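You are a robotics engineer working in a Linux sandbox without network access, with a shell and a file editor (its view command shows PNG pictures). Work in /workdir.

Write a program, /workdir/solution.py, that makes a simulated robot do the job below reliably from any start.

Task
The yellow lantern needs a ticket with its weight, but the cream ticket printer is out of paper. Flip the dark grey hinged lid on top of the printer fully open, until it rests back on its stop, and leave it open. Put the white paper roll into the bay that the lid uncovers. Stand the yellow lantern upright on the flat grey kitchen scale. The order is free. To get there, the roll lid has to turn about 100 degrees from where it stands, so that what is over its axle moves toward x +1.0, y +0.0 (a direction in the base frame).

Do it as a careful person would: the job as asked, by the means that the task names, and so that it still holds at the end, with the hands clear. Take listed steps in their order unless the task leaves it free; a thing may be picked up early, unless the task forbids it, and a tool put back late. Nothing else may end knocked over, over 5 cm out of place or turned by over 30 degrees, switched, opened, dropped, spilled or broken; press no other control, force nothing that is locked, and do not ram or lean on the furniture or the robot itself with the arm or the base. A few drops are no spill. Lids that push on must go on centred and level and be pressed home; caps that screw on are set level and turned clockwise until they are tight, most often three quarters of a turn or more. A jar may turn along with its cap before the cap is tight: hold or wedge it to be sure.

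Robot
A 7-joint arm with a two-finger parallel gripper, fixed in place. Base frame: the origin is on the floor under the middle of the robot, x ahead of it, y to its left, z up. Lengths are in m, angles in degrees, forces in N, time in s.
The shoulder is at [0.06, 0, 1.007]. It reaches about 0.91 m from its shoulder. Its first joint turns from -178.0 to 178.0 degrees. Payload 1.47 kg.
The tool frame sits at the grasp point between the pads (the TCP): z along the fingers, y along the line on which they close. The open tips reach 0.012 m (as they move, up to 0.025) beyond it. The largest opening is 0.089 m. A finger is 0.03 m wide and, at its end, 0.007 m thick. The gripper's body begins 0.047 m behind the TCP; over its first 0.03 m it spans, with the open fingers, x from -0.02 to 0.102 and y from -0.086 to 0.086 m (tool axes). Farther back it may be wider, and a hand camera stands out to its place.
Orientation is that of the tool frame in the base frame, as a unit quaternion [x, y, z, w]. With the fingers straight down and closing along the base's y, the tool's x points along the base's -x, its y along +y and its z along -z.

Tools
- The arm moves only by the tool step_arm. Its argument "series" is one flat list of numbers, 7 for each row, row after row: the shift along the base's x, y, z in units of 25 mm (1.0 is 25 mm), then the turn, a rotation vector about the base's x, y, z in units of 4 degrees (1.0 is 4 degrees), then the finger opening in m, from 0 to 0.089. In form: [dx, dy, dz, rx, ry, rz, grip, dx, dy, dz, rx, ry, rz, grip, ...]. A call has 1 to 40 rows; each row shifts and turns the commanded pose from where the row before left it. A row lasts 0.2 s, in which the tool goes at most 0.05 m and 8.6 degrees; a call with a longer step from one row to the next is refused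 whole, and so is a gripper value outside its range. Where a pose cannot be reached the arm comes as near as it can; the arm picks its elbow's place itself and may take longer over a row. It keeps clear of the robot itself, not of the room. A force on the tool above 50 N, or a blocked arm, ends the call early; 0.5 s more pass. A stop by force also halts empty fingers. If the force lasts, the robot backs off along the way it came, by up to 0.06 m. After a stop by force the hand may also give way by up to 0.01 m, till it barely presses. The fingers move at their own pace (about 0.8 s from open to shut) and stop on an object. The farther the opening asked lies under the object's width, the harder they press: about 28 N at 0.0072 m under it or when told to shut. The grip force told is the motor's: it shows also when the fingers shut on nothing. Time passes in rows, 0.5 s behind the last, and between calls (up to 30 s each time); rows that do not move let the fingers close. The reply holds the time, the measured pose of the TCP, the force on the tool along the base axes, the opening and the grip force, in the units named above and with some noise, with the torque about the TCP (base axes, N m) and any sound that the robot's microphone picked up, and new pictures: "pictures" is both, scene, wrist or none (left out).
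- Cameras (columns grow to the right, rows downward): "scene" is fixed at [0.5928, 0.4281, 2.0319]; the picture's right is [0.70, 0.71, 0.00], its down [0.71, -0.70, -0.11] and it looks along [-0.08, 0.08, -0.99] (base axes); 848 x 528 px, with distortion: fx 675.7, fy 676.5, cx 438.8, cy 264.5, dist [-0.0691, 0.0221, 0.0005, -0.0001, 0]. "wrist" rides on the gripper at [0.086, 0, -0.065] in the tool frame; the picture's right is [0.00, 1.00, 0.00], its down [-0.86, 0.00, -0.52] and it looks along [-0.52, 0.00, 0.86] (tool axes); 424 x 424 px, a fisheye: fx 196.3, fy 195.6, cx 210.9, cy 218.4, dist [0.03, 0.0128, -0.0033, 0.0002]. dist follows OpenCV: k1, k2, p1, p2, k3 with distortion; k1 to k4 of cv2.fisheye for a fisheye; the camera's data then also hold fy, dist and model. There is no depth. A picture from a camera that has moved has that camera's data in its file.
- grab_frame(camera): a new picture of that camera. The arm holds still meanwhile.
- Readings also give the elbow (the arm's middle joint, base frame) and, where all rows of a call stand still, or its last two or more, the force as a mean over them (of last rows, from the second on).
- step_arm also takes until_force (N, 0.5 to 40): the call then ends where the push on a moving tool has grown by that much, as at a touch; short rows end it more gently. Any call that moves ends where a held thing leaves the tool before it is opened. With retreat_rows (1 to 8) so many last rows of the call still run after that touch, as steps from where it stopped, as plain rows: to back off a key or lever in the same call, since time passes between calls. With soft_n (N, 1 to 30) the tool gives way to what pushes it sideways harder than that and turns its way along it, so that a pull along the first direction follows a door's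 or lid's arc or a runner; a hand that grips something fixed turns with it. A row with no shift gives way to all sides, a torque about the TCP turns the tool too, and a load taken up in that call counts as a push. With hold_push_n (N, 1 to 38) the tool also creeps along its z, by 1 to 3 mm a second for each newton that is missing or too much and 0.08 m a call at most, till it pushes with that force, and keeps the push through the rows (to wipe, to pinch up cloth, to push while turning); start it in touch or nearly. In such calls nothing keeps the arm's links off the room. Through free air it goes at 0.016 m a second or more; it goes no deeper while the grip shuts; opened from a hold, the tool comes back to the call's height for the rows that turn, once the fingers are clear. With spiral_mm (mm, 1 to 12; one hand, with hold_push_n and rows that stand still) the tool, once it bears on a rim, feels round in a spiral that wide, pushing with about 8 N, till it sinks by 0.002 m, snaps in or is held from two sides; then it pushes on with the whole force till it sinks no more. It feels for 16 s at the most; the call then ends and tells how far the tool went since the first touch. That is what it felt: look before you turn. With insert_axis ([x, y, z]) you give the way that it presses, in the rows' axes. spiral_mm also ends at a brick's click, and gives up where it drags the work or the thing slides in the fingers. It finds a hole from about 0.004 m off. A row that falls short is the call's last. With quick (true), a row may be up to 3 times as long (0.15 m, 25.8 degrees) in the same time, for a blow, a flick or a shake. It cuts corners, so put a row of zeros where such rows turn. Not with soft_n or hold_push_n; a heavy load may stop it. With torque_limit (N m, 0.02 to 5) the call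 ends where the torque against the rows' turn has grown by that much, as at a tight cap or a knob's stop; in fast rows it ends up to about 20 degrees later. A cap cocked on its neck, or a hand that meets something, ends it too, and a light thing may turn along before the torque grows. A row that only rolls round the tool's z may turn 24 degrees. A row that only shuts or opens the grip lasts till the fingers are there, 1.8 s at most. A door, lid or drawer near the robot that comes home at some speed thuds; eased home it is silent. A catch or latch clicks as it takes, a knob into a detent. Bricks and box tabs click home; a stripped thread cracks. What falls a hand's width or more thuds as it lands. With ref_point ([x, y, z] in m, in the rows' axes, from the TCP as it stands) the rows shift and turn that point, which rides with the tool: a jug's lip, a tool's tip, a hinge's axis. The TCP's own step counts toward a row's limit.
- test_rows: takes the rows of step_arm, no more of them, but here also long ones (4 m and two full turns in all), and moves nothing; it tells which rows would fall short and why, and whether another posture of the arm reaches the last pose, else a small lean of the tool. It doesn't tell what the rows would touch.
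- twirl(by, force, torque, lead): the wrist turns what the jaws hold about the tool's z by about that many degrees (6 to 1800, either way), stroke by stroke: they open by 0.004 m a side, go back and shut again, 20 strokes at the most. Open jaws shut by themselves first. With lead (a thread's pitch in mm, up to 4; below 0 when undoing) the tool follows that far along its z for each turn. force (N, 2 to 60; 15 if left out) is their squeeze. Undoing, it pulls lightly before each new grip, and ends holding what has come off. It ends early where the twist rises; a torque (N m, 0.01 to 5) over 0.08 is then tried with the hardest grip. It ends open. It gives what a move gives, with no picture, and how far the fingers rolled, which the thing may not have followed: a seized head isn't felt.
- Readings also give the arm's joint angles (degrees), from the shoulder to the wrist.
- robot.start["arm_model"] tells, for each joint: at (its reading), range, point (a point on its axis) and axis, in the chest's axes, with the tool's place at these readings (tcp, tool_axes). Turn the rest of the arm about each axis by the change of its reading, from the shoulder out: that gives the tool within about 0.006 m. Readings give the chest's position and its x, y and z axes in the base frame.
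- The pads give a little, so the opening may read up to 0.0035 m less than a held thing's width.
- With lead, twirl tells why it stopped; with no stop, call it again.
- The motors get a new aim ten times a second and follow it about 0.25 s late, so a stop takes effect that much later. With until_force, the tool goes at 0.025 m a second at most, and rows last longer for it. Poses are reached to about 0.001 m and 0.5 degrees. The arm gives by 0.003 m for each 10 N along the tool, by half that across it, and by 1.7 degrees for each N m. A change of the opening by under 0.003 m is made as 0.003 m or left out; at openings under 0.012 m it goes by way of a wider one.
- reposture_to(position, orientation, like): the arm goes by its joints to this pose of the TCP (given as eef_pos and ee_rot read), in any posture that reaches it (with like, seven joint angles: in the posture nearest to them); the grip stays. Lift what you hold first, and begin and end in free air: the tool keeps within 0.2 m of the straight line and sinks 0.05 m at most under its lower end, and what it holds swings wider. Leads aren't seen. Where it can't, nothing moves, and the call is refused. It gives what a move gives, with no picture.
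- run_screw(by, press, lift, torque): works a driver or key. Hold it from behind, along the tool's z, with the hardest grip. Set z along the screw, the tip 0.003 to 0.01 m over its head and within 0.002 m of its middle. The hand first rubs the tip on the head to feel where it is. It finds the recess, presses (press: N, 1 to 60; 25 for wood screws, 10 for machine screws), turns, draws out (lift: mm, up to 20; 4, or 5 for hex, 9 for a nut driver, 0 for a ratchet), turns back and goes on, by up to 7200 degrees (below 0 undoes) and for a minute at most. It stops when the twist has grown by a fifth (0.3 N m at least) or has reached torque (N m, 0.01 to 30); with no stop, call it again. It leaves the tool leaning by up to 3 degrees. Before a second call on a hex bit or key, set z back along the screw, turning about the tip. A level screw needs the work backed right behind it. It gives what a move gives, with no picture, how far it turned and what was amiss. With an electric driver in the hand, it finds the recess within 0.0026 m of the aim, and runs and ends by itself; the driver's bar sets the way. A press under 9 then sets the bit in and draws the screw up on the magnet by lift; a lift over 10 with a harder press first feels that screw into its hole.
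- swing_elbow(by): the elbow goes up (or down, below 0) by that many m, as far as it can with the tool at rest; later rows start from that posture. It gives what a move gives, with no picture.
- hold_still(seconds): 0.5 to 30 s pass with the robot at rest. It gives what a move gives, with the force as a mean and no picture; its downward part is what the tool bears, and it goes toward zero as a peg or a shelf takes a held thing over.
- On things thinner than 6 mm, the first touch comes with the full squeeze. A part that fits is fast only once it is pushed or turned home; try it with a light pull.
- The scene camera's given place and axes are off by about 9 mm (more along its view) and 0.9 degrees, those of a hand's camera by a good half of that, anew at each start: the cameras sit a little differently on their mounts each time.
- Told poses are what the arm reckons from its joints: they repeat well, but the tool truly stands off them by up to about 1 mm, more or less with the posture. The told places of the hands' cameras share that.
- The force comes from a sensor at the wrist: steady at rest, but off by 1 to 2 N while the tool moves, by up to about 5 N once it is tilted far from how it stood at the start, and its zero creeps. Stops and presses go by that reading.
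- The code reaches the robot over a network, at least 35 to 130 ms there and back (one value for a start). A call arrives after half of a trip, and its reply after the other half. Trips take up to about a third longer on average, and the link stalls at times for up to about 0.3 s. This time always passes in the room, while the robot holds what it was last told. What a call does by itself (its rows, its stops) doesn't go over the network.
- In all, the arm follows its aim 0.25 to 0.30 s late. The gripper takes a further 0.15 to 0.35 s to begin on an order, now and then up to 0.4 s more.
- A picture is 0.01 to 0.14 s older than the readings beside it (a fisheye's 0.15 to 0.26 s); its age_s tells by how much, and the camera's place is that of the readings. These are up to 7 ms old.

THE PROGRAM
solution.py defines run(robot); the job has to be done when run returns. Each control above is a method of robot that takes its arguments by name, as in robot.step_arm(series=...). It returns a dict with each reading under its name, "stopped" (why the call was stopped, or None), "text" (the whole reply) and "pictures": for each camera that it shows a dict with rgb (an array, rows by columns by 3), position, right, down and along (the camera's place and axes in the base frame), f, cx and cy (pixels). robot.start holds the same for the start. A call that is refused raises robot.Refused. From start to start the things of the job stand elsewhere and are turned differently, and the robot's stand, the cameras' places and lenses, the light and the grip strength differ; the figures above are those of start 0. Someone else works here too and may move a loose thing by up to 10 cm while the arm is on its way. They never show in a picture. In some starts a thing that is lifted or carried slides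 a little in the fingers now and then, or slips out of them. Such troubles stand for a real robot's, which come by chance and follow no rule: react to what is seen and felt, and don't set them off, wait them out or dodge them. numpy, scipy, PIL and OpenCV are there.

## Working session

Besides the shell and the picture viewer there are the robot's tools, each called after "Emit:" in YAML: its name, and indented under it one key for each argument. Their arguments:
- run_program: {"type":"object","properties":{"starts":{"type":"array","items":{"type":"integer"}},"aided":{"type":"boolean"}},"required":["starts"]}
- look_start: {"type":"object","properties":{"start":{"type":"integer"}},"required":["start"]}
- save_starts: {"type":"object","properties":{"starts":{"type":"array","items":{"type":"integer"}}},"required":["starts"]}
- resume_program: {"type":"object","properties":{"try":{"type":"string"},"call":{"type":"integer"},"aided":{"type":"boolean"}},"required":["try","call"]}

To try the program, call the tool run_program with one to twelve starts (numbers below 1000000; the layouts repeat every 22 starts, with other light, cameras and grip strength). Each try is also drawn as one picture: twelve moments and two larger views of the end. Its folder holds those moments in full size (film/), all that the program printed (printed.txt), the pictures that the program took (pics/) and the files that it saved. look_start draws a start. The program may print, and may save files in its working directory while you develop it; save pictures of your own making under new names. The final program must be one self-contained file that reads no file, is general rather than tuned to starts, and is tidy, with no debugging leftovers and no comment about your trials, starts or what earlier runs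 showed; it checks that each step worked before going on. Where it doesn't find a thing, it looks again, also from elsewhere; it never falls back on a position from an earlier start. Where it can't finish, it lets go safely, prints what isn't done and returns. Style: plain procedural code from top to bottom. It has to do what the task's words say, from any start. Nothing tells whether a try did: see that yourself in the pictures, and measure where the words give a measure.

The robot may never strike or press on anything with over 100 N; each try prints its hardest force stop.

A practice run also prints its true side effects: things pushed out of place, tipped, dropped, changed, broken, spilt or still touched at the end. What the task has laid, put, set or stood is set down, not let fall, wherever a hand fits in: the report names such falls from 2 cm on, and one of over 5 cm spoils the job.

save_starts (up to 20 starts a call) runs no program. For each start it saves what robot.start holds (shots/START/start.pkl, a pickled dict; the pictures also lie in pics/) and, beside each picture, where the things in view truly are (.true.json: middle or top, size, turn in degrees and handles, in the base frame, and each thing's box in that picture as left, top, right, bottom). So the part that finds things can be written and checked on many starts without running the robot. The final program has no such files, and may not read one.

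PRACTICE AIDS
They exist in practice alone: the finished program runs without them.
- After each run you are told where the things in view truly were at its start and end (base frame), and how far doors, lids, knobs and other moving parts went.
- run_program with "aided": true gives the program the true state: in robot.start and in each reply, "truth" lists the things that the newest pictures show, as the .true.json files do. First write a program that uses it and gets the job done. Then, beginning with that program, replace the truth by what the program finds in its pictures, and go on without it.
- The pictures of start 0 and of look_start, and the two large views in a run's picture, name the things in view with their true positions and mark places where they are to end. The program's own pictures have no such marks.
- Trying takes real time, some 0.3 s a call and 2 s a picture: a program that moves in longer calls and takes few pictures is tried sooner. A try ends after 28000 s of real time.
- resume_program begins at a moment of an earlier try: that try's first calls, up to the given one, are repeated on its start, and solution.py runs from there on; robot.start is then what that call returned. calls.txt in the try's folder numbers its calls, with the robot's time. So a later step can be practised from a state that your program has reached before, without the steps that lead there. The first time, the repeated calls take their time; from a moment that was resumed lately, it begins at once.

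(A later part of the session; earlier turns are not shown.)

Emit:
run_program:
  starts: [2,3,5,6,9,11,13,15]
  aided: true

```text
start 2: the program ran to its end; ended at 271 s after 132 calls; force stops 0; side effects: none; picture: runs/017_start2/film.png
truly, at the start (base frame, m): roll lid middle [0.793, -0.169, 0.99], turned to -0.0 degrees (shut 0.0, open 100.0); ticket paper roll middle [0.603, -0.16, 0.93], turned 66.0 degrees; yellow tealight lantern middle [0.581, 0.119, 0.967], turned 174.0 degrees; kitchen scale pan top [0.84, 0.178, 0.918], turned -135.0 degrees; olive cockroach spray can middle [0.315, -0.382, 1.215], turned -153.0 degrees; solar wall light box middle [0.255, -0.388, 1.523], turned -135.0 degrees; olive cockroach spray can middle [0.324, -0.458, 1.215], turned -133.0 degrees; solar wall light box middle [0.394, -0.377, 1.523], turned -135.0 degrees; solar wall light box middle [0.294, -0.426, 1.523], turned -136.0 degrees; solar wall light box middle [0.434, -0.413, 1.523], turned -134.0 degrees; olive cockroach spray can middle [0.47, -0.478, 1.215], turned -151.0 degrees; olive cockroach spray can middle [0.333, -0.526, 1.215], turned -148.0 degrees; olive cockroach spray can middle [0.281, -0.542, 1.215], turned -148.0 degrees; olive cockroach spray can middle [0.43, -0.519, 1.215], turned -124.0 degrees; solar wall light box middle [0.47, -0.454, 1.523], turned -136.0 degrees; olive cockroach spray can middle [0.196, -0.555, 1.215], turned -101.0 degrees
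truly, at the end (base frame, m): roll lid middle [0.852, -0.229, 1.056], turned to 100.0 degrees (shut 0.0, open 100.0); ticket paper roll middle [0.801, -0.172, 0.942], turned 100.0 degrees; printer roll bay top [0.801, -0.173, 0.912], turned -135.0 degrees; yellow tealight lantern middle [0.842, 0.179, 0.985], turned -168.0 degrees; kitchen scale pan top [0.84, 0.178, 0.918], turned -135.0 degrees; clear key middle [0.704, -0.105, 0.992], slid to -0.0 (shut 0.0, open 0.003); print key middle [0.735, -0.073, 0.992], slid to -0.0 (shut 0.0, open 0.003); printer power switch middle [0.816, 0.009, 0.991], slid to 0.0 (shut 0.0, open 0.012); kitchen scale tare button middle [0.728, 0.213, 0.919], slid to -0.0 (shut 0.0, open 0.002); price ticket printer middle [0.787, -0.082, 1.017], turned -135.0 degrees; olive cockroach spray can middle [0.682, -0.265, 1.017], turned -135.0 degrees; kitchen scale middle [0.827, 0.191, 0.909], turned -135.0 degrees
truly, parts that move: roll lid turns from 0 (shut) to 100 (open) degrees: -0 at the start, -0 to 100 on the way, 100 at the end; clear key slides from 0 (shut) to 3 (open) mm: -0 at the start, -0 to -0 on the way, -0 at the end; print key slides from 0 (shut) to 3 (open) mm: -0 at the start, -0 to -0 on the way, -0 at the end; printer power switch slides from 0 (shut) to 12 (open) mm: 0 at the start, 0 to 0 on the way, 0 at the end; kitchen scale tare button slides from 0 (shut) to 2 (open) mm: -0 at the start, -0 to -0 on the way, -0 at the end; test box door turns from 0 (shut) to 115 (open) degrees: 0 at the start, 0 to 0 on the way, 0 at the end
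staged ('roll', -0.24, 0.083, 0.18, 12, 35)
Done: the lantern upright on the scale
Done: the lid fully open
Done: the roll set down in the bay

start 3: the program ran to its end; ended at 697 s after 361 calls; force stops 1, the hardest at 78 N; side effects: ticket roll tipped; ticket roll was dropped, not set down; picture: runs/017_start3/film.png
truly, at the start (base frame, m): roll lid middle [0.793, -0.169, 0.99], turned to -0.0 degrees (shut 0.0, open 100.0); ticket paper roll middle [0.527, 0.039, 0.93], turned -14.0 degrees; yellow tealight lantern middle [0.417, 0.127, 0.967], turned -4.0 degrees; kitchen scale pan top [0.84, 0.178, 0.918], turned -135.0 degrees; olive cockroach spray can middle [0.315, -0.382, 1.215], turned -153.0 degrees; solar wall light box middle [0.255, -0.388, 1.523], turned -135.0 degrees; olive cockroach spray can middle [0.324, -0.458, 1.215], turned -133.0 degrees; solar wall light box middle [0.294, -0.426, 1.523], turned -136.0 degrees; solar wall light box middle [0.394, -0.377, 1.523], turned -135.0 degrees; olive cockroach spray can middle [0.333, -0.526, 1.215], turned -148.0 degrees; olive cockroach spray can middle [0.281, -0.542, 1.215], turned -148.0 degrees; olive cockroach spray can middle [0.196, -0.555, 1.215], turned -101.0 degrees; solar wall light box middle [0.434, -0.413, 1.523], turned -134.0 degrees; olive cockroach spray can middle [0.144, -0.566, 1.215], turned -171.0 degrees; olive cockroach spray can middle [0.244, -0.581, 1.215], turned -118.0 degrees; olive cockroach spray can middle [0.47, -0.478, 1.215], turned -151.0 degrees
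truly, at the end (base frame, m): roll lid middle [0.853, -0.229, 1.056], turned to 100.0 degrees (shut 0.0, open 100.0); ticket paper roll middle [0.713, 0.013, 0.932], turned -135.0 degrees; printer roll bay top [0.802, -0.173, 0.912], turned -135.0 degrees; yellow tealight lantern middle [0.839, 0.178, 0.985], turned -77.0 degrees; kitchen scale pan top [0.84, 0.178, 0.918], turned -135.0 degrees; clear key middle [0.704, -0.105, 0.992], slid to -0.0 (shut 0.0, open 0.003); print key middle [0.736, -0.073, 0.992], slid to -0.0 (shut 0.0, open 0.003); printer power switch middle [0.816, 0.009, 0.991], slid to 0.0 (shut 0.0, open 0.012); kitchen scale tare button middle [0.728, 0.213, 0.919], slid to -0.0 (shut 0.0, open 0.002); price ticket printer middle [0.787, -0.082, 1.017], turned -135.0 degrees; olive cockroach spray can middle [0.682, -0.265, 1.017], turned -135.0 degrees; kitchen scale middle [0.827, 0.191, 0.909], turned -135.0 degrees
truly, parts that move: roll lid turns from 0 (shut) to 100 (open) degrees: -0 at the start, -0 to 100 on the way, 100 at the end; clear key slides from 0 (shut) to 3 (open) mm: -0 at the start, -0 to -0 on the way, -0 at the end; print key slides from 0 (shut) to 3 (open) mm: -0 at the start, -0 to -0 on the way, -0 at the end; printer power switch slides from 0 (shut) to 12 (open) mm: -0 at the start, -0 to -0 on the way, 0 at the end; kitchen scale tare button slides from 0 (shut) to 2 (open) mm: -0 at the start, -0 to -0 on the way, -0 at the end; top ticket cabinet drawer slides from 0 (shut) to 475 (open) mm: 0 at the start, 0 to 0 on the way, 0 at the end; test box door turns from 0 (shut) to 115 (open) degrees: 0 at the start, 0 to 0 on the way, 0 at the end
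staged ('roll', -0.222, 0.082, 0.18, 11, 35)
Done: the lantern upright on the scale
Done: the lid fully open
Not done: the roll set down in the bay

start 5: the program ran to its end; ended at 410 s after 226 calls; force stops 0; side effects: ticket roll tipped; picture: runs/017_start5/film.png
truly, at the start (base frame, m): roll lid middle [0.793, -0.169, 0.99], turned to -0.0 degrees (shut 0.0, open 100.0); ticket paper roll middle [0.508, -0.026, 0.93], turned -132.0 degrees; yellow tealight lantern middle [0.592, 0.172, 0.967], turned 123.0 degrees; kitchen scale pan top [0.84, 0.178, 0.918], turned -135.0 degrees; olive cockroach spray can middle [0.315, -0.382, 1.215], turned -153.0 degrees; olive cockroach spray can middle [0.324, -0.458, 1.215], turned -133.0 degrees; solar wall light box middle [0.255, -0.388, 1.523], turned -135.0 degrees; solar wall light box middle [0.394, -0.377, 1.523], turned -135.0 degrees; solar wall light box middle [0.294, -0.426, 1.523], turned -136.0 degrees; solar wall light box middle [0.434, -0.413, 1.523], turned -134.0 degrees; olive cockroach spray can middle [0.47, -0.478, 1.215], turned -151.0 degrees; olive cockroach spray can middle [0.333, -0.526, 1.215], turned -148.0 degrees; olive cockroach spray can middle [0.43, -0.519, 1.215], turned -124.0 degrees; olive cockroach spray can middle [0.281, -0.542, 1.215], turned -148.0 degrees; solar wall light box middle [0.47, -0.454, 1.523], turned -136.0 degrees
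truly, at the end (base frame, m): roll lid middle [0.852, -0.228, 1.056], turned to 100.0 degrees (shut 0.0, open 100.0); ticket paper roll middle [0.498, 0.053, 0.932], turned -37.0 degrees; printer roll bay top [0.801, -0.171, 0.912], turned -135.0 degrees; yellow tealight lantern middle [0.841, 0.179, 0.985], turned 103.0 degrees; kitchen scale pan top [0.84, 0.178, 0.918], turned -135.0 degrees; clear key middle [0.704, -0.103, 0.992], slid to -0.0 (shut 0.0, open 0.003); print key middle [0.736, -0.071, 0.992], slid to -0.0 (shut 0.0, open 0.003); printer power switch middle [0.817, 0.01, 0.991], slid to 0.0 (shut 0.0, open 0.012); kitchen scale tare button middle [0.728, 0.213, 0.919], slid to -0.0 (shut 0.0, open 0.002); price ticket printer middle [0.787, -0.08, 1.017], turned -135.0 degrees; olive cockroach spray can middle [0.682, -0.265, 1.017], turned -135.0 degrees; kitchen scale middle [0.827, 0.191, 0.909], turned -135.0 degrees
truly, parts that move: roll lid turns from 0 (shut) to 100 (open) degrees: -0 at the start, -0 to 100 on the way, 100 at the end; clear key slides from 0 (shut) to 3 (open) mm: -0 at the start, -0 to -0 on the way, -0 at the end; print key slides from 0 (shut) to 3 (open) mm: -0 at the start, -0 to -0 on the way, -0 at the end; printer power switch slides from 0 (shut) to 12 (open) mm: 0 at the start, 0 to 0 on the way, 0 at the end; kitchen scale tare button slides from 0 (shut) to 2 (open) mm: -0 at the start, -0 to -0 on the way, -0 at the end; test box door turns from 0 (shut) to 115 (open) degrees: 0 at the start, 0 to 0 on the way, 0 at the end
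staged ('roll', -0.218, 0, 0.18, 8, 35)
Done: the lantern upright on the scale
Done: the lid fully open
Not done: the roll set down in the bay

start 6: the program ran to its end; ended at 207 s after 109 calls; force stops 0; side effects: none; picture: runs/017_start6/film.png
truly, at the start (base frame, m): roll lid middle [0.793, -0.098, 0.99], turned to -0.0 degrees (shut 0.0, open 100.0); ticket paper roll middle [0.571, -0.083, 0.93], turned 70.0 degrees; yellow tealight lantern middle [0.643, 0.147, 0.967], turned 14.0 degrees; kitchen scale pan top [0.84, 0.249, 0.918], turned -135.0 degrees
truly, at the end (base frame, m): roll lid middle [0.851, -0.157, 1.056], turned to 100.0 degrees (shut 0.0, open 100.0); ticket paper roll middle [0.792, -0.094, 0.942], turned -31.0 degrees; yellow tealight lantern middle [0.841, 0.25, 0.985], turned 17.0 degrees; kitchen scale pan top [0.84, 0.249, 0.918], turned -135.0 degrees; clear key middle [0.703, -0.032, 0.992], slid to -0.0 (shut 0.0, open 0.003); print key middle [0.735, 0.0, 0.992], slid to -0.0 (shut 0.0, open 0.003); printer power switch middle [0.817, 0.081, 0.991], slid to 0.0 (shut 0.0, open 0.012); kitchen scale tare button middle [0.728, 0.284, 0.919], slid to -0.0 (shut 0.0, open 0.002); price ticket printer middle [0.786, -0.009, 1.017], turned -135.0 degrees; olive cockroach spray can middle [0.682, -0.194, 1.017], turned -135.0 degrees; kitchen scale middle [0.827, 0.262, 0.909], turned -135.0 degrees
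truly, parts that move: roll lid turns from 0 (shut) to 100 (open) degrees: -0 at the start, -0 to 100 on the way, 100 at the end; clear key slides from 0 (shut) to 3 (open) mm: -0 at the start, -0 to -0 on the way, -0 at the end; print key slides from 0 (shut) to 3 (open) mm: -0 at the start, -0 to 0.3 on the way, -0 at the end; printer power switch slides from 0 (shut) to 12 (open) mm: 0 at the start, 0 to 0 on the way, 0 at the end; kitchen scale tare button slides from 0 (shut) to 2 (open) mm: -0 at the start, -0 to -0 on the way, -0 at the end; top ticket cabinet drawer slides from 0 (shut) to 475 (open) mm: 0 at the start, 0 to 0 on the way, 0 at the end; second ticket cabinet drawer slides from 0 (shut) to 475 (open) mm: 0 at the start, 0 to 0 on the way, 0 at the end; test box door turns from 0 (shut) to 115 (open) degrees: 0 at the start, 0 to 0 on the way, 0 at the end
staged ('roll', -0.175, 0.045, 0.18, 7, 35)
Done: the lantern upright on the scale
Done: the lid fully open
Done: the roll set down in the bay

start 9: the program ran to its end; ended at 296 s after 248 calls; force stops 0; side effects: none; picture: runs/017_start9/film.png
truly, at the start (base frame, m): roll lid middle [0.491, -0.631, 0.99], turned to -0.0 degrees (shut 0.0, open 100.0); ticket paper roll middle [0.324, -0.358, 0.93], turned 93.0 degrees; yellow tealight lantern middle [0.478, -0.247, 0.967], turned 109.0 degrees; kitchen scale pan top [0.77, -0.418, 0.918], turned 180.0 degrees
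truly, at the end (base frame, m): roll lid middle [0.491, -0.714, 1.056], turned to 100.0 degrees (shut 0.0, open 100.0); ticket paper roll middle [0.526, -0.529, 1.024], turned 64.0 degrees; printer roll bay top [0.495, -0.638, 0.912], turned -180.0 degrees; yellow tealight lantern middle [0.771, -0.418, 0.985], turned 150.0 degrees; kitchen scale pan top [0.77, -0.418, 0.918], turned 180.0 degrees; clear key middle [0.474, -0.521, 0.992], slid to -0.0 (shut 0.0, open 0.003); printer power switch middle [0.634, -0.521, 0.991], slid to 0.0 (shut 0.0, open 0.012); kitchen scale tare button middle [0.715, -0.314, 0.919], slid to -0.0 (shut 0.0, open 0.002); price ticket printer middle [0.549, -0.564, 1.017], turned -180.0 degrees; olive cockroach spray can middle [0.345, -0.62, 1.017], turned 180.0 degrees; kitchen scale middle [0.77, -0.4, 0.909], turned 180.0 degrees
truly, parts that move: roll lid turns from 0 (shut) to 100 (open) degrees: -0 at the start, -0 to 100 on the way, 100 at the end; clear key slides from 0 (shut) to 3 (open) mm: -0 at the start, -0 to -0 on the way, -0 at the end; print key slides from 0 (shut) to 3 (open) mm: -0 at the start, -0 to 2.7 on the way, 1.3 at the end; printer power switch slides from 0 (shut) to 12 (open) mm: 0 at the start, 0 to 0 on the way, 0 at the end; kitchen scale tare button slides from 0 (shut) to 2 (open) mm: -0 at the start, -0 to -0 on the way, -0 at the end; test box door turns from 0 (shut) to 115 (open) degrees: 0 at the start, 0 to 0 on the way, 0 at the end
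staged ('roll', -0.1, 0.002, 0.18, 2, 35)
Done: the lantern upright on the scale
Done: the lid fully open
Not done: the roll set down in the bay

start 11: the program ran to its end; ended at 257 s after 123 calls; force stops 0; side effects: ticket roll tipped; picture: runs/017_start11/film.png
truly, at the start (base frame, m): roll lid middle [0.793, -0.169, 0.99], turned to -0.0 degrees (shut 0.0, open 100.0); ticket paper roll middle [0.479, -0.041, 0.93], turned 43.0 degrees; yellow tealight lantern middle [0.41, 0.034, 0.967], turned -179.0 degrees; kitchen scale pan top [0.84, 0.178, 0.918], turned -135.0 degrees
truly, at the end (base frame, m): 
truly, parts that move: roll lid turns from 0 (shut) to 100 (open) degrees: -0 at the start, -0 to 100 on the way, 100 at the end; clear key slides from 0 (shut) to 3 (open) mm: -0 at the start, -0 to -0 on the way, -0 at the end; print key slides from 0 (shut) to 3 (open) mm: -0 at the start, -0 to -0 on the way, -0 at the end; printer power switch slides from 0 (shut) to 12 (open) mm: 0 at the start, 0 to 0 on the way, 0 at the end; kitchen scale tare button slides from 0 (shut) to 2 (open) mm: -0 at the start, -0 to -0 on the way, -0 at the end; test box door turns from 0 (shut) to 115 (open) degrees: 0 at the start, 0 to 0 on the way, 0 at the end
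staged ('roll', -0.118, 0, 0.18, 3, 35)
Done: the lantern upright on the scale
Done: the lid fully open
Done: the roll set down in the bay

start 13: the program ran to its end; ended at 188 s after 100 calls; force stops 0; side effects: none; picture: runs/017_start13/film.png
truly, at the start (base frame, m): roll lid middle [0.758, -0.134, 0.99], turned to -0.0 degrees (shut 0.0, open 100.0); ticket paper roll middle [0.527, 0.2, 0.93], turned -155.0 degrees; yellow tealight lantern middle [0.422, 0.118, 0.967], turned -5.0 degrees; kitchen scale pan top [0.805, 0.214, 0.918], turned -135.0 degrees; clear key middle [0.667, -0.066, 0.992], slid to -0.0 (shut 0.0, open 0.003)
truly, at the end (base frame, m): roll lid middle [0.818, -0.193, 1.056], turned to 100.0 degrees (shut 0.0, open 100.0); ticket paper roll middle [0.766, -0.138, 0.942], turned 138.0 degrees; yellow tealight lantern middle [0.805, 0.215, 0.985], turned -74.0 degrees; kitchen scale pan top [0.805, 0.214, 0.918], turned -135.0 degrees; clear key middle [0.669, -0.069, 0.992], slid to -0.0 (shut 0.0, open 0.003); print key middle [0.701, -0.037, 0.992], slid to -0.0 (shut 0.0, open 0.003); printer power switch middle [0.782, 0.045, 0.991], slid to 0.0 (shut 0.0, open 0.012); kitchen scale tare button middle [0.692, 0.248, 0.919], slid to -0.0 (shut 0.0, open 0.002); price ticket printer middle [0.752, -0.045, 1.017], turned -135.0 degrees; olive cockroach spray can middle [0.647, -0.23, 1.017], turned -135.0 degrees; kitchen scale middle [0.792, 0.226, 0.909], turned -135.0 degrees; top ticket cabinet drawer middle [0.62, 0.158, 0.779], slid to 0.0 (shut 0.0, open 0.475)
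truly, parts that move: roll lid turns from 0 (shut) to 100 (open) degrees: -0 at the start, -0 to 100 on the way, 100 at the end; clear key slides from 0 (shut) to 3 (open) mm: -0 at the start, -0 to -0 on the way, -0 at the end; print key slides from 0 (shut) to 3 (open) mm: -0 at the start, -0 to -0 on the way, -0 at the end; printer power switch slides from 0 (shut) to 12 (open) mm: 0 at the start, 0 to 0 on the way, 0 at the end; kitchen scale tare button slides from 0 (shut) to 2 (open) mm: -0 at the start, -0 to -0 on the way, -0 at the end; top ticket cabinet drawer slides from 0 (shut) to 475 (open) mm: 0 at the start, 0 to 0 on the way, 0 at the end; second ticket cabinet drawer slides from 0 (shut) to 475 (open) mm: 0 at the start, 0 to 0 on the way, 0 at the end; test box door turns from 0 (shut) to 115 (open) degrees: 0 at the start, 0 to 0 on the way, 0 at the end
staged ('roll', -0.066, 0.002, 0.18, 0, 35)
Done: the lantern upright on the scale
Done: the lid fully open
Done: the roll set down in the bay

start 15: the program ran to its end; ended at 275 s after 127 calls; force stops 0; side effects: ticket roll tipped; picture: runs/017_start15/film.png
truly, at the start (base frame, m): roll lid middle [0.793, -0.169, 0.99], turned to -0.0 degrees (shut 0.0, open 100.0); ticket paper roll middle [0.464, -0.069, 0.93], turned 133.0 degrees; yellow tealight lantern middle [0.573, 0.031, 0.967], turned -24.0 degrees; kitchen scale pan top [0.84, 0.178, 0.918], turned -135.0 degrees; olive cockroach spray can middle [0.315, -0.382, 1.215], turned -153.0 degrees; olive cockroach spray can middle [0.324, -0.458, 1.215], turned -133.0 degrees; olive cockroach spray can middle [0.281, -0.542, 1.215], turned -148.0 degrees; olive cockroach spray can middle [0.333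, -0.526, 1.215], turned -148.0 degrees; olive cockroach spray can middle [0.196, -0.555, 1.215], turned -101.0 degrees; olive cockroach spray can middle [0.144, -0.566, 1.215], turned -171.0 degrees; olive cockroach spray can middle [0.244, -0.581, 1.215], turned -118.0 degrees; olive cockroach spray can middle [0.47, -0.478, 1.215], turned -151.0 degrees; olive cockroach spray can middle [0.43, -0.519, 1.215], turned -124.0 degrees; olive cockroach spray can middle [0.39, -0.559, 1.215], turned -137.0 degrees; olive cockroach spray can middle [0.195, -0.606, 1.215], turned -100.0 degrees; bulk hose coupler pack middle [0.294, -0.367, 0.915], turned -125.0 degrees
truly, at the end (base frame, m): 
truly, parts that move: roll lid turns from 0 (shut) to 100 (open) degrees: -0 at the start, -0 to 100 on the way, 100 at the end; clear key slides from 0 (shut) to 3 (open) mm: -0 at the start, -0 to -0 on the way, -0 at the end; print key slides from 0 (shut) to 3 (open) mm: -0 at the start, -0 to -0 on the way, -0 at the end; printer power switch slides from 0 (shut) to 12 (open) mm: 0 at the start, 0 to 0 on the way, 0 at the end; kitchen scale tare button slides from 0 (shut) to 2 (open) mm: -0 at the start, -0 to -0 on the way, -0 at the end; test box door turns from 0 (shut) to 115 (open) degrees: 0 at the start, 0 to 0 on the way, 0 at the end
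staged ('roll', -0.4, 0.0, 0.075, 100, -25)
Done: the lantern upright on the scale
Done: the lid fully open
Done: the roll set down in the bay
```

```bash
cd /workdir
cat > dev/lg.py <<'E'
import sys,re
for r in sys.argv[1].split(','):
    L=open(f'/workdir/runs/{r}/dbg.txt').read().splitlines()
    k=max([i for i,l in enumerate(L) if 'STAGED' in l] or [0]);n=0
    print('==',r)
    for l in L[k:]:
        w=l.split()
        if w[0] in('printer','SHORT','lid','lantern','still','scale','roll','stage') and not (w[0]=='SHORT' and 't:' in l): continue
        l=re.sub(r", \('yellow.*|stopped in |the force on the tool ","",l);l=re.sub(r"\[\('ticket', ","",l);l=re.sub(r' +',' ',l)
        print(l[:150]);n+=1
        if n>int(sys.argv[2]): break
E
python3 dev/lg.py 017_start3,017_start5 30
```

```text
== 017_start3
 set STAGED DROP
23 face_printer t 143.3 [-0.205 -0.003 0.2 ] 6 45 [-12, 7, 12, 102, -44, 41, 65] 0.0887 0.0 [0.713, 0.013, 0.932], -135.0, 90)
 lying roll 0.0 None
24 survey t 147.8 [-0.401 -0. 0.299] 52 25 [-5, -13, 10, 101, 3, 67, -2] 0.0887 0.0 [0.713, 0.013, 0.932], -135.0, 90)
 lying roll 0.5641 [ 0.975 0.0039 0.9021 46.7121]
25 survey t 151.4 [-0.5 -0.09 0.27] 56 15 [-4, -31, 10, 116, 6, 80, -6] 0.0887 0.1 [0.713, 0.013, 0.932], -135.0, 90)
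 lying roll 0.0 None
26 survey t 155.8 [-0.42 0.17 0.269] 63 35 [0, 6, 19, 91, -3, 48, 2] 0.0887 0.0 [0.713, 0.013, 0.932], -135.0, 90)
 lying roll 0.6098 [ 0.9759 0.0074 0.9025 46.1111]
27 survey t 160.6 [-0.29 -0.081 0.27 ] 37 25 [-13, -9, 5, 103, 1, 62, -1] 0.0887 0.0 [0.713, 0.013, 0.932], -135.0, 90)
 lying roll 1.0 [ 0.7118 0.0134 0.8971 136.2259]
28 pick_up t 167.0 [-0.254 0.071 0.145] 1 55 [-4, 16, 18, 101, -70, 52, 97] 0.0887 0.0 [0.713, 0.013, 0.932], -135.0, 90)
 lying roll 1.0 [ 0.7128 0.0126 0.9003 135.5998]
29 pick_up t 170.3 [-0.253 0.071 0.114] 0 55 [-3, 18, 17, 103, -73, 51, 102] 0.0887 0.1 [0.713, 0.013, 0.932], -135.0, 90)
 lying roll 1.0 [ 0.7127 0.0124 0.8997 135.5789]
30 pick_up t 173.6 [-0.252 0.071 0.077] 0 55 [-2, 20, 16, 104, -77, 49, 107] 0.0887 0.0 [0.713, 0.013, 0.932], -135.0, 90)
 lying roll 0.0 None
31 face_printer t 182.3 [-0.206 -0.002 0.2 ] 5 45 [-14, 8, 15, 102, -45, 43, 66] 0.0887 0.0 [0.713, 0.013, 0.932], -135.0, 90)
 lying roll 0.0 None
32 survey t 186.8 [-0.4 -0.001 0.299] 52 25 [-12, -13, 16, 101, 5, 66, -4] 0.0887 0.2 [0.713, 0.013, 0.932], -135.0, 90)
 lying roll 0.5128 [ 0.9744 0.0034 0.9015 47.9291]
33 survey t 190.4 [-0.5 -0.091 0.269] 56 15 [-8, -32, 12, 116, 9, 80, -8] 0.0887 0.2 [0.713, 0.013, 0.932], -135.0, 90)
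 lying roll 0.0 [ 0.4337 0.036 0.9 30. ]
34 survey t 195.1 [-0.42 0.169 0.269] 63 35 [-4, 6, 24, 91, -4, 48, 2] 0.0887 0.0 [0.713, 0.013, 0.932], -135.0, 90)
 lying roll 0.6829 [ 0.9772 0.0058 0.9007 46.844 ]
35 survey t 199.8 [-0.29 -0.08 0.269] 37 25 [-17, -9, 8, 103, 2, 62, -2] 0.0887 0.0 [0.713, 0.013, 0.932], -135.0, 90)
 lying roll 0.9773 [ 0.7119 0.0137 0.8976 135.7734]
36 pick_up t 206.4 [-0.254 0.072 0.144] 0 55 [-11, 16, 26, 101, -72, 54, 98] 0.0887 0.0 [0.713, 0.013, 0.932], -135.0, 90)
 lying roll 1.0 [ 0.7127 0.0123 0.9002 135.8244]
37 pick_up t 209.6 [-0.253 0.071 0.112] 0 55 [-10, 18, 25, 103, -76, 52, 102] 0.0887 0.0 [0.713, 0.013, 0.932], -135.0, 90)
 lying roll 1.0 [ 0.713 0.0125 0.8997 135.7315]
== 017_start5
 set STAGED DROP
22 face_printer t 134.3 [-0.207 -0.002 0.2 ] 6 45 [-10, 8, 11, 101, -45, 43, 67] 0.0888 0.1 [0.652, -0.036, 0.938], -132.0, 91)
 lying roll 0.8519 [ 0.6524 -0.0342 0.9039 138.0073]
23 pick_up t 138.4 [-0.263 -0.006 0.152] 3 55 [-6, 2, 12, 118, -70, 41, 96] 0.0888 0.0 [0.652, -0.036, 0.938], -132.0, 91)
 lying roll 1.0 [ 0.6525 -0.0348 0.9069 138.1242]
24 pick_up t 141.6 [-0.263 -0.007 0.12 ] 3 55 [-6, 4, 12, 119, -75, 40, 102] 0.0888 0.0 [0.652, -0.036, 0.938], -132.0, 91)
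 lying roll 1.0 [ 0.6527 -0.035 0.9062 138.0412]
25 pick_up t 145.2 [-0.263 -0.007 0.084] 3 55 [-6, 7, 12, 121, -80, 39, 109] 0.0888 0.1 [0.652, -0.036, 0.938], -132.0, 91)
 lying roll 1.0 [ 0.6523 -0.0348 0.9053 138.007 ]
26 pick_up t 148.6 [-0.263 -0.007 0.048] 3 55 [-5, 10, 11, 121, -86, 39, 115] 0.0888 0.0 [0.652, -0.036, 0.938], -132.0, 91)
 lying roll 0.0 None
 path 0.04 0.0
 STOP 155.7 row 19: the held thing left the tool; the command [-0.4, -0.7, -1.7] 0.0516 0.0 [-0.3536 -0.006 0.0961]
27 face_printer t 164.3 [-0.208 -0. 0.2 ] 5 45 [-63, 24, 78, 99, -69, 59, 77] 0.0888 0.0 [0.618, 0.026, 0.932], -96.0, 90)
 lying roll 0.0 None
28 survey t 168.8 [-0.399 -0. 0.3 ] 53 25 [-85, 37, 122, 98, -43, 80, 28] 0.0888 0.0 [0.618, 0.026, 0.932], -96.0, 90)
 lying roll 1.0 [ 0.6183 0.0278 0.902 -5.5487]
29 pick_up t 173.7 [-0.331 0.013 0.149] 40 55 [-99, 34, 109, 131, -97, 32, 80] 0.0888 0.0 [0.618, 0.026, 0.932], -96.0, 90)
 lying roll 1.0 [ 0.6183 0.0263 0.9015 -5.5956]
30 pick_up t 177.2 [-0.33 0.013 0.114] 39 55 [-96, 32, 103, 132, -105, 29, 88] 0.0888 0.1 [0.618, 0.026, 0.932], -96.0, 90)
 lying roll 1.0 [ 0.6185 0.0264 0.9008 -5.5253]
31 pick_up t 180.7 [-0.33 0.012 0.079] 40 55 [-90, 32, 96, 133, -114, 30, 95] 0.0888 0.1 [0.618, 0.026, 0.932], -96.0, 90)
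 lying roll 1.0 [ 0.6183 0.0262 0.9 -5.6381]
32 pick_up t 184.3 [-0.33 0.012 0.043] 39 55 [-84, 34, 89, 134, -122, 32, 102] 0.0888 0.0 [0.618, 0.026, 0.932], -96.0, 90)
 lying roll 0.9082 [ 0.6182 0.0262 0.8994 174.4868]
 path 0.04 0.0
 STOP 194.1 row 35: the held thing left the tool; the command [0.5, 0.6, 0.3] 0.0516 0.2 [-0.44 -0.0194 0.0955]
33 face_printer t 206.0 [-0.209 -0. 0.199] 5 45 [-56, 16, 66, 100, -60, 53, 74] 0.0888 0.0 [0.498, 0.053, 0.932], -37.0, 90)
 lying roll 0.0 None
34 survey t 210.4 [-0.4 -0. 0.3] 53 25 [-93, 30, 123, 98, -34, 75, 23] 0.0888 0.1 [0.498, 0.053, 0.932], -37.0, 90)
 lying roll 0.9545 [ 0.5 0.0548 0.9023 52.4981]
```

```bash
cd /workdir && python3 dev/lg.py 017_start9 22;  python3 dev/lg.py 017_start11,017_start15 36 | grep -v "lying roll"; python3 dev/lg.py 017_start2 20| grep -v "lying roll"
```

```text
== 017_start9
 offset [-0.0033 0.0039 0.0024 0.1598 -0.0606 -0.0414] -0.7389
1 survey t 12.2 [-0.4 -0. 0.3] 54 25 [-44, -1, 7, 89, 0, 67, 0] 0.0888 0.1 [0.324, -0.358, 0.93], 93.0, 0)
2 survey t 14.6 [-0.4 -0. 0.3] 55 25 [-43, -8, 7, 96, 2, 66, -1] 0.0888 0.1 [0.324, -0.358, 0.93], 93.0, 0)
 lying roll 0.4545 [ 0.4877 -0.2502 0.9012 18.8943]
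3 pick_up t 20.6 [-0.457 -0.016 0.19 ] 19 43 [-55, -24, 31, 131, -29, 42, 65] 0.0888 0.1 [0.324, -0.358, 0.93], 93.0, 0)
4 pick_up t 23.7 [-0.457 -0.016 0.155] 19 43 [-56, -22, 33, 135, -33, 38, 70] 0.0888 0.0 [0.324, -0.358, 0.93], 93.0, 0)
5 pick_up t 26.9 [-0.458 -0.016 0.119] 19 43 [-59, -20, 35, 138, -38, 34, 76] 0.0888 0.2 [0.324, -0.358, 0.93], 93.0, 0)
6 pick_up t 30.1 [-0.457 -0.016 0.085] 19 43 [-62, -17, 39, 140, -44, 30, 84] 0.0888 0.0 [0.324, -0.358, 0.93], 93.0, 0)
 path 0.04 0.0
7 put_on_scale t 36.3 [-0.367 0.133 0.124] 60 43 [-64, 13, 34, 113, -23, 14, 17] 0.0737 23.0 [0.324, -0.358, 0.93], 93.0, 0)
8 put_on_scale t 40.0 [-0.284 0.272 0.125] 60 43 [-45, 48, 26, 60, -29, 33, 14] 0.0737 22.9 [0.324, -0.358, 0.93], 93.0, 0)
 STOP 43.6 row 15: changed by as much [-0.3, 0.3, 0.8] 0.0737 23.3 [-0.2837 0.2733 0.1027]
 STOP 45.0 row 4: changed by as much a [-0.5, 0.0, 1.1] 0.0737 23.0 [-0.2838 0.2732 0.1027]
 set down -0.0002
9 survey t 55.3 [-0.4 -0. 0.3] 55 25 [-74, -10, 35, 96, 8, 67, -5] 0.0888 0.0 [0.324, -0.358, 0.93], 93.0, 0)
 lying roll 0.5385 [ 0.7439 -0.6393 0.9025 3.2901]
10 face_printer t 60.3 [-0.21 -0. 0.2 ] 5 45 [-70, 13, 34, 96, -52, 50, 72] 0.0888 0.0 [0.324, -0.358, 0.93], 93.0, 0)
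11 raise_lid t 64.4 [-0.133 0.001 0.157] 0 35 [-69, 33, 33, 72, -49, 62, 64] 0.0595 0.0 [0.324, -0.358, 0.93], 93.0, 0)
 STOP 69.0 row 10: changed by as much [0.6, 0.7, 2.2] 0.0595 0.0 [-0.1328 0.0003 0.1107]
 STOP 70.3 row 4: changed by as much a [1.0, 0.5, 2.1] 0.0595 0.2 [-0.1331 0.0006 0.1106]
 deck -0.004
12 face_printer t 82.8 [-0.21 0.001 0.199] 5 45 [-71, 14, 35, 95, -53, 51, 73] 0.0888 0.1 [0.324, -0.358, 0.93], 93.0, 0)
 STOP 94.0 row 11: changed by as much [1.5, 0.6, 1.2] 0.0 19.1 [-0.0101 -0.0047 0.1911]
== 017_start11
 set STAGED DROP
22 face_printer t 139.8 [-0.207 -0.001 0.2 ] 6 45 [-8, 7, 8, 102, -44, 42, 66] 0.0888 0.0 [0.79, -0.166, 0.944], 45.0, 90)
 path 0.04 0.0
 STOP 175.7 row 30: changed by as much [0.0, 0.1, -1.7] 0.0632 22.0 [-0.4399 -0.0186 0.0394]
 STOP 176.9 row 3: changed by as much a [-0.3, 0.7, -1.8] 0.0632 21.2 [-0.4397 -0.018 0.0394]
23 face_printer t 191.6 [-0.208 -0.001 0.2 ] 5 45 [0, 7, 0, 102, -43, 42, 65] 0.0888 0.0 [0.519, 0.084, 0.93], 164.0, 180)
24 survey t 196.0 [-0.401 -0. 0.299] 53 25 [7, -12, 0, 101, 0, 66, 0] 0.0888 0.1 [0.519, 0.084, 0.93], 164.0, 180)
25 pick_up t 200.1 [-0.442 -0.016 0.16 ] 56 35 [9, -26, 2, 141, 1, 30, -1] 0.0888 0.0 [0.519, 0.084, 0.93], 164.0, 180)
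26 pick_up t 203.1 [-0.441 -0.017 0.126] 55 35 [9, -24, 2, 145, 1, 24, -1] 0.0888 0.0 [0.519, 0.084, 0.93], 164.0, 180)
27 pick_up t 206.2 [-0.441 -0.016 0.09 ] 55 35 [9, -21, 2, 149, 1, 17, -1] 0.0888 0.0 [0.519, 0.084, 0.93], 164.0, 180)
28 pick_up t 209.3 [-0.441 -0.017 0.055] 55 35 [9, -17, 2, 152, 1, 10, -1] 0.0888 0.0 [0.519, 0.084, 0.93], 164.0, 180)
29 bring_to_printer t 213.2 [-0.441 -0.017 0.095] 55 35 [8, -21, 2, 148, 1, 18, 0] 0.064 23.2 [0.519, 0.083, 0.969], 164.0, 180)
 hold 0.0017 0.9714
 path 0.04 0.0
30 bring_to_printer t 218.0 [-0.283 0.083 0.095] 15 35 [-5, 16, 15, 103, -41, 40, 65] 0.064 22.4 [0.701, 0.042, 0.97], 125.0, 180)
 hold 0.0025 1.0
31 put_in_bay t 223.7 [-0.063 0.001 0.179] 1 35 [-14, 40, 11, 54, -32, 60, 47] 0.064 22.7 [0.799, -0.172, 1.054], 110.0, 180)
 STOP 231.7 row 16: changed by as much [0.1, 0.1, 0.0] 0.064 22.7 [-0.0624 0.0005 0.0675]
 STOP 232.9 row 4: changed by as much a [0.2, -0.1, 0.3] 0.064 23.0 [-0.0626 0.0005 0.0675]
 set down -0.0005
32 face_printer t 242.0 [-0.206 -0.002 0.2 ] 6 45 [-7, 7, 8, 102, -44, 42, 66] 0.0888 0.0 []
33 survey t 246.4 [-0.4 0. 0.3] 53 25 [0, -12, 7, 100, 2, 66, -1] 0.0888 0.0 []
34 face_printer t 251.0 [-0.208 -0.001 0.2 ] 5 45 [-7, 8, 8, 102, -44, 43, 66] 0.0888 0.0 []
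35 face_printer t 253.3 [-0.208 -0.001 0.2 ] 5 45 [-7, 8, 8, 102, -44, 43, 66] 0.0888 0.0 []
== 017_start15
 set STAGED DROP
22 face_printer t 155.0 [-0.205 -0.002 0.201] 6 45 [-54, 14, 61, 100, -57, 50, 71] 0.0887 0.1 [0.57, 0.055, 0.932], 146.0, 90)
23 survey t 159.4 [-0.399 -0. 0.3 ] 53 25 [-46, -18, 44, 100, 17, 69, -12] 0.0887 0.2 [0.57, 0.055, 0.932], 146.0, 90)
24 pick_up t 166.0 [-0.384 -0.001 0.149] 102 55 [-25, -8, 14, 127, 67, 58, -105] 0.0887 0.1 [0.57, 0.055, 0.932], 146.0, 90)
25 pick_up t 169.6 [-0.383 -0.002 0.115] 101 55 [-25, -6, 14, 129, 70, 55, -110] 0.0887 0.1 [0.57, 0.055, 0.932], 146.0, 90)
26 pick_up t 173.2 [-0.383 -0.003 0.079] 101 55 [-24, -2, 14, 131, 72, 53, -115] 0.0887 0.0 [0.57, 0.055, 0.932], 146.0, 90)
27 pick_up t 176.8 [-0.383 -0.002 0.042] 101 55 [-24, 2, 14, 132, 76, 50, -121] 0.0887 0.0 [0.57, 0.055, 0.932], 146.0, 90)
 path 0.04 0.0
 STOP 191.3 row 32: changed by as much [-0.4, 0.4, -0.6] 0.0635 27.8 [-0.4387 -0.0209 0.036 ]
 STOP 192.6 row 3: changed by as much a [-0.2, 0.5, -0.7] 0.0635 27.6 [-0.4387 -0.0209 0.0359]
28 face_printer t 207.6 [-0.207 0.001 0.2 ] 5 45 [-24, 9, 27, 101, -48, 45, 68] 0.0887 0.1 [0.512, 0.074, 0.93], 69.0, 180)
29 survey t 212.1 [-0.401 -0. 0.299] 53 25 [-23, -14, 26, 101, 8, 67, -6] 0.0887 0.1 [0.512, 0.074, 0.93], 69.0, 180)
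30 pick_up t 216.5 [-0.44 -0.028 0.161] 55 35 [-14, -30, 22, 141, 21, 33, -15] 0.0887 0.1 [0.512, 0.074, 0.93], 69.0, 180)
31 pick_up t 219.7 [-0.44 -0.029 0.126] 55 35 [-14, -28, 23, 146, 22, 26, -16] 0.0887 0.0 [0.512, 0.074, 0.93], 69.0, 180)
32 pick_up t 222.9 [-0.439 -0.029 0.091] 55 35 [-12, -24, 24, 150, 23, 19, -16] 0.0887 0.1 [0.512, 0.074, 0.93], 69.0, 180)
33 pick_up t 226.1 [-0.439 -0.029 0.055] 55 35 [-11, -20, 24, 153, 24, 12, -18] 0.0887 0.2 [0.512, 0.074, 0.93], 69.0, 180)
34 bring_to_printer t 230.0 [-0.44 -0.029 0.096] 55 35 [-14, -25, 25, 149, 24, 20, -17] 0.0632 27.7 [0.512, 0.075, 0.97], 68.0, 180)
 hold 0.0011 1.0
 path 0.04 0.0
35 bring_to_printer t 235.0 [-0.283 0.085 0.095] 15 35 [-37, 25, 55, 101, -60, 50, 75] 0.0632 28.3 [0.703, 0.044, 0.97], 29.0, 180)
 hold 0.0019 0.9538
36 put_in_bay t 240.8 [-0.061 0.003 0.179] 1 35 [-28, 46, 44, 52, -58, 69, 54] 0.0632 27.6 [0.801, -0.171, 1.053], 15.0, 180)
 STOP 248.9 row 16: changed by as much [0.2, -0.6, -0.3] 0.0632 28.2 [-0.0611 0.0025 0.068 ]
 STOP 250.2 row 3: changed by as much a [0.1, -0.6, -0.1] 0.0632 28.2 [-0.0613 0.0025 0.068 ]
 set down -0.0
37 face_printer t 259.6 [-0.206 -0. 0.2 ] 6 45 [-46, 12, 51, 100, -54, 48, 71] 0.0887 0.1 []
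38 survey t 264.2 [-0.4 0. 0.299] 53 25 [-41, -17, 40, 100, 15, 68, -10] 0.0887 0.1 []
39 face_printer t 268.9 [-0.207 0.001 0.199] 5 45 [-49, 13, 56, 100, -56, 49, 72] 0.0887 0.0 []
40 face_printer t 271.4 [-0.207 0.001 0.199] 5 45 [-49, 13, 56, 100, -56, 49, 72] 0.0887 0.0 []
== 017_start2
 set STAGED DROP
23 face_printer t 142.2 [-0.21 -0.004 0.199] 5 45 [-11, 7, 12, 102, -44, 42, 65] 0.0889 0.1 [0.709, 0.026, 0.932], 46.0, 90)
24 survey t 146.7 [-0.4 -0. 0.299] 52 25 [-5, -12, 10, 100, 3, 66, -2] 0.0889 0.1 [0.709, 0.026, 0.932], 46.0, 90)
25 pick_up t 153.1 [-0.269 0.077 0.149] 1 55 [-4, 15, 20, 101, -70, 53, 97] 0.0889 0.0 [0.709, 0.026, 0.932], 46.0, 90)
26 pick_up t 156.7 [-0.269 0.076 0.114] 1 55 [-4, 17, 19, 103, -73, 51, 102] 0.0889 0.0 [0.709, 0.026, 0.932], 46.0, 90)
27 pick_up t 160.3 [-0.27 0.077 0.078] 1 55 [-3, 20, 18, 105, -77, 50, 107] 0.0889 0.1 [0.709, 0.026, 0.932], 46.0, 90)
28 pick_up t 163.9 [-0.27 0.077 0.042] 1 55 [-4, 23, 20, 106, -82, 50, 113] 0.0889 0.0 [0.709, 0.026, 0.932], 46.0, 90)
 path 0.04 0.0
 STOP 185.6 row 32: changed by as much [0.0, 0.2, 0.1] 0.0627 26.0 [-0.4406 -0.0207 0.0356]
 STOP 186.9 row 3: changed by as much a [0.2, 0.2, 0.1] 0.0627 25.6 [-0.4407 -0.0206 0.0356]
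29 face_printer t 202.3 [-0.211 -0.003 0.2 ] 5 45 [-53, 14, 60, 100, -58, 50, 72] 0.0889 0.1 [0.514, 0.072, 0.93], 153.0, 0)
30 survey t 206.8 [-0.401 0. 0.3 ] 52 25 [-44, -17, 42, 100, 16, 68, -11] 0.0889 0.0 [0.514, 0.072, 0.93], 153.0, 0)
31 pick_up t 211.2 [-0.44 -0.028 0.161] 53 35 [-32, -34, 36, 140, 37, 37, -27] 0.0889 0.1 [0.514, 0.072, 0.93], 153.0, 0)
32 pick_up t 214.5 [-0.441 -0.026 0.126] 54 35 [-31, -32, 39, 144, 40, 31, -29] 0.0889 0.1 [0.514, 0.072, 0.93], 153.0, 0)
```

```bash
cd /workdir && python3 dev/lg.py 017_start3 400 | grep -v "lying roll" | awk 'NR>16' | grep -B6 -A3 -E "STOP|SHORT" | cut -c1-140 | head -40; echo; python3 dev/lg.py 017_start9 400 | awk 'NR>30' | cut -c1-150 | head -32; python3 dev/lg.py 017_start5 400 | grep -v "lying roll" | awk 'NR>17' | cut -c1-130 | head -14
```

```text
16 survey t 109.9 [-0.5 -0.09 0.27] 60 15 [-70, -30, 27, 112, 17, 81, -15] 0.0888 0.0 [0.324, -0.358, 0.93], 93.0, 0)
17 pick_up t 114.7 [-0.343 -0.168 0.162] 37 35 [-78, -33, 23, 143, 24, 34, -18] 0.0888 0.0 [0.324, -0.358, 0.93], 93.0, 0)
18 pick_up t 117.8 [-0.342 -0.168 0.127] 37 35 [-77, -31, 23, 148, 25, 28, -19] 0.0888 0.1 [0.324, -0.358, 0.93], 93.0, 0)
19 pick_up t 121.0 [-0.34 -0.168 0.091] 36 35 [-76, -27, 24, 151, 26, 20, -19] 0.0888 0.0 [0.324, -0.358, 0.93], 93.0, 0)
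20 pick_up t 124.1 [-0.342 -0.168 0.056] 37 35 [-74, -23, 24, 155, 28, 13, -20] 0.0888 0.0 [0.324, -0.358, 0.93], 93.0, 0)
21 bring_to_printer t 127.9 [-0.343 -0.168 0.096] 37 35 [-76, -28, 24, 151, 27, 22, -20] 0.0629 23.0 [0.325, -0.357, 0.97], 93.0, 0)
 hold 0.0007 0.6154
 path 0.04 0.05
22 bring_to_printer t 134.5 [-0.283 0.086 0.096] 15 35 [-164, -33, 120, 99, 10, 35, 35] 0.0629 22.9 [0.578, -0.417, 0.969], 72.0, 0)
 hold 0.0025 0.9615
 SHORT [0.034 0.0743 0.0002] t: 137.8
eef_pos: [0.5274, -0.5263, 1.0802]
ee_rot: [0.714, -0.631, 0.228, 0.199]
force: [0.9, 0.6, -0.2]
wrist_torque: [0.02, 0.14, -0.09]
width: 0.0629
grip_force: 22.8
joint angles: [-175.1, -58.3,
 SHORT [0.0339 0.0743 0.0002] t: 138.7
eef_pos: [0.5273, -0.5263, 1.0802]
ee_rot: [0.714, -0.631, 0.229, 0.198]
force: [0.7, 0.4, 0.0]
wrist_torque: [0.07, 0.12, -0.08]
width: 0.0629
grip_force: 22.3
joint angles: [-175.1, -58.2, 
 SHORT [ 0.0326 0.0738 -0.0001] t: 139.5
eef_pos: [0.526, -0.5268, 1.0799]
ee_rot: [0.714, -0.631, 0.229, 0.198]
force: [0.7, 0.6, -0.1]
wrist_torque: [0.03, 0.11, -0.07]
width: 0.0629
33 face_printer t 206.0 [-0.209 -0. 0.199] 5 45 [-56, 16, 66, 100, -60, 53, 74] 0.0888 0.0 [0.498, 0.053, 0.932], -37.0, 90)
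34 survey t 210.4 [-0.4 -0. 0.3] 53 25 [-93, 30, 123, 98, -34, 75, 23] 0.0888 0.1 [0.498, 0.053, 0.932], -37.0, 90)
35 pick_up t 216.5 [-0.437 -0.051 0.15 ] 98 55 [-105, 82, 112, 143, -54, 43, -17] 0.0888 0.0 [0.498, 0.053, 0.932], -37.0, 90)
 STOP 218.3 row 2: changed by as much a [-1.4, 1.5, -1.0] 0.0888 0.2 [-0.4393 -0.0527 0.1422]
 STOP 220.5 row 2: the arm was blocked; the commanded pose is [0.1, 0.7, -0.1] 0.0888 0.0 [-0.4372 -0.0525 0.1469]
36 face_printer t 226.2 [-0.209 -0. 0.2 ] 5 45 [-60, 19, 72, 99, -64, 55, 76] 0.0888 0.0 [0.498, 0.053, 0.932], -37.0, 90)
37 survey t 230.6 [-0.4 -0. 0.299] 53 25 [-89, 34, 122, 98, -39, 77, 26] 0.0888 0.1 [0.498, 0.053, 0.932], -37.0, 90)
 STOP 235.7 row 15: the arm was blocked; the commanded pose i [-0.1, 0.3, -0.2] 0.0888 0.0 [-0.4335 -0.0497 0.1846]
 STOP 238.7 row 2: the arm was blocked; the commanded pose is [0.2, 0.2, -0.1] 0.0888 0.0 [-0.4341 -0.05 0.1924]
38 face_printer t 239.6 [-0.434 -0.05 0.192] 96 54 [-101, 83, 119, 139, -54, 50, -11] 0.0888 0.0 [0.498, 0.053, 0.932], -37.0, 90)
 STOP 247.2 row 2: the arm was blocked (forearm on something [0.1, -0.6, -1.5] 0.0788 0.0 [-0.0597 0.0015 0.1415]
39 face_printer t 253.4 [-0.207 0.001 0.199] 5 45 [-62, 24, 77, 98, -70, 60, 77] 0.0888 0.1 [0.498, 0.053, 0.932], -37.0, 90)
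40 survey t 257.8 [-0.4 0. 0.299] 53 25 [-84, 37, 122, 98, -43, 80, 28] 0.0888 0.1 [0.498, 0.053, 0.932], -37.0, 90)
 STOP 262.3 row 13: the arm was blocked; the commanded pose i [-0.3, 0.3, 0.2] 0.0888 0.0 [-0.4274 -0.0379 0.2089]
```

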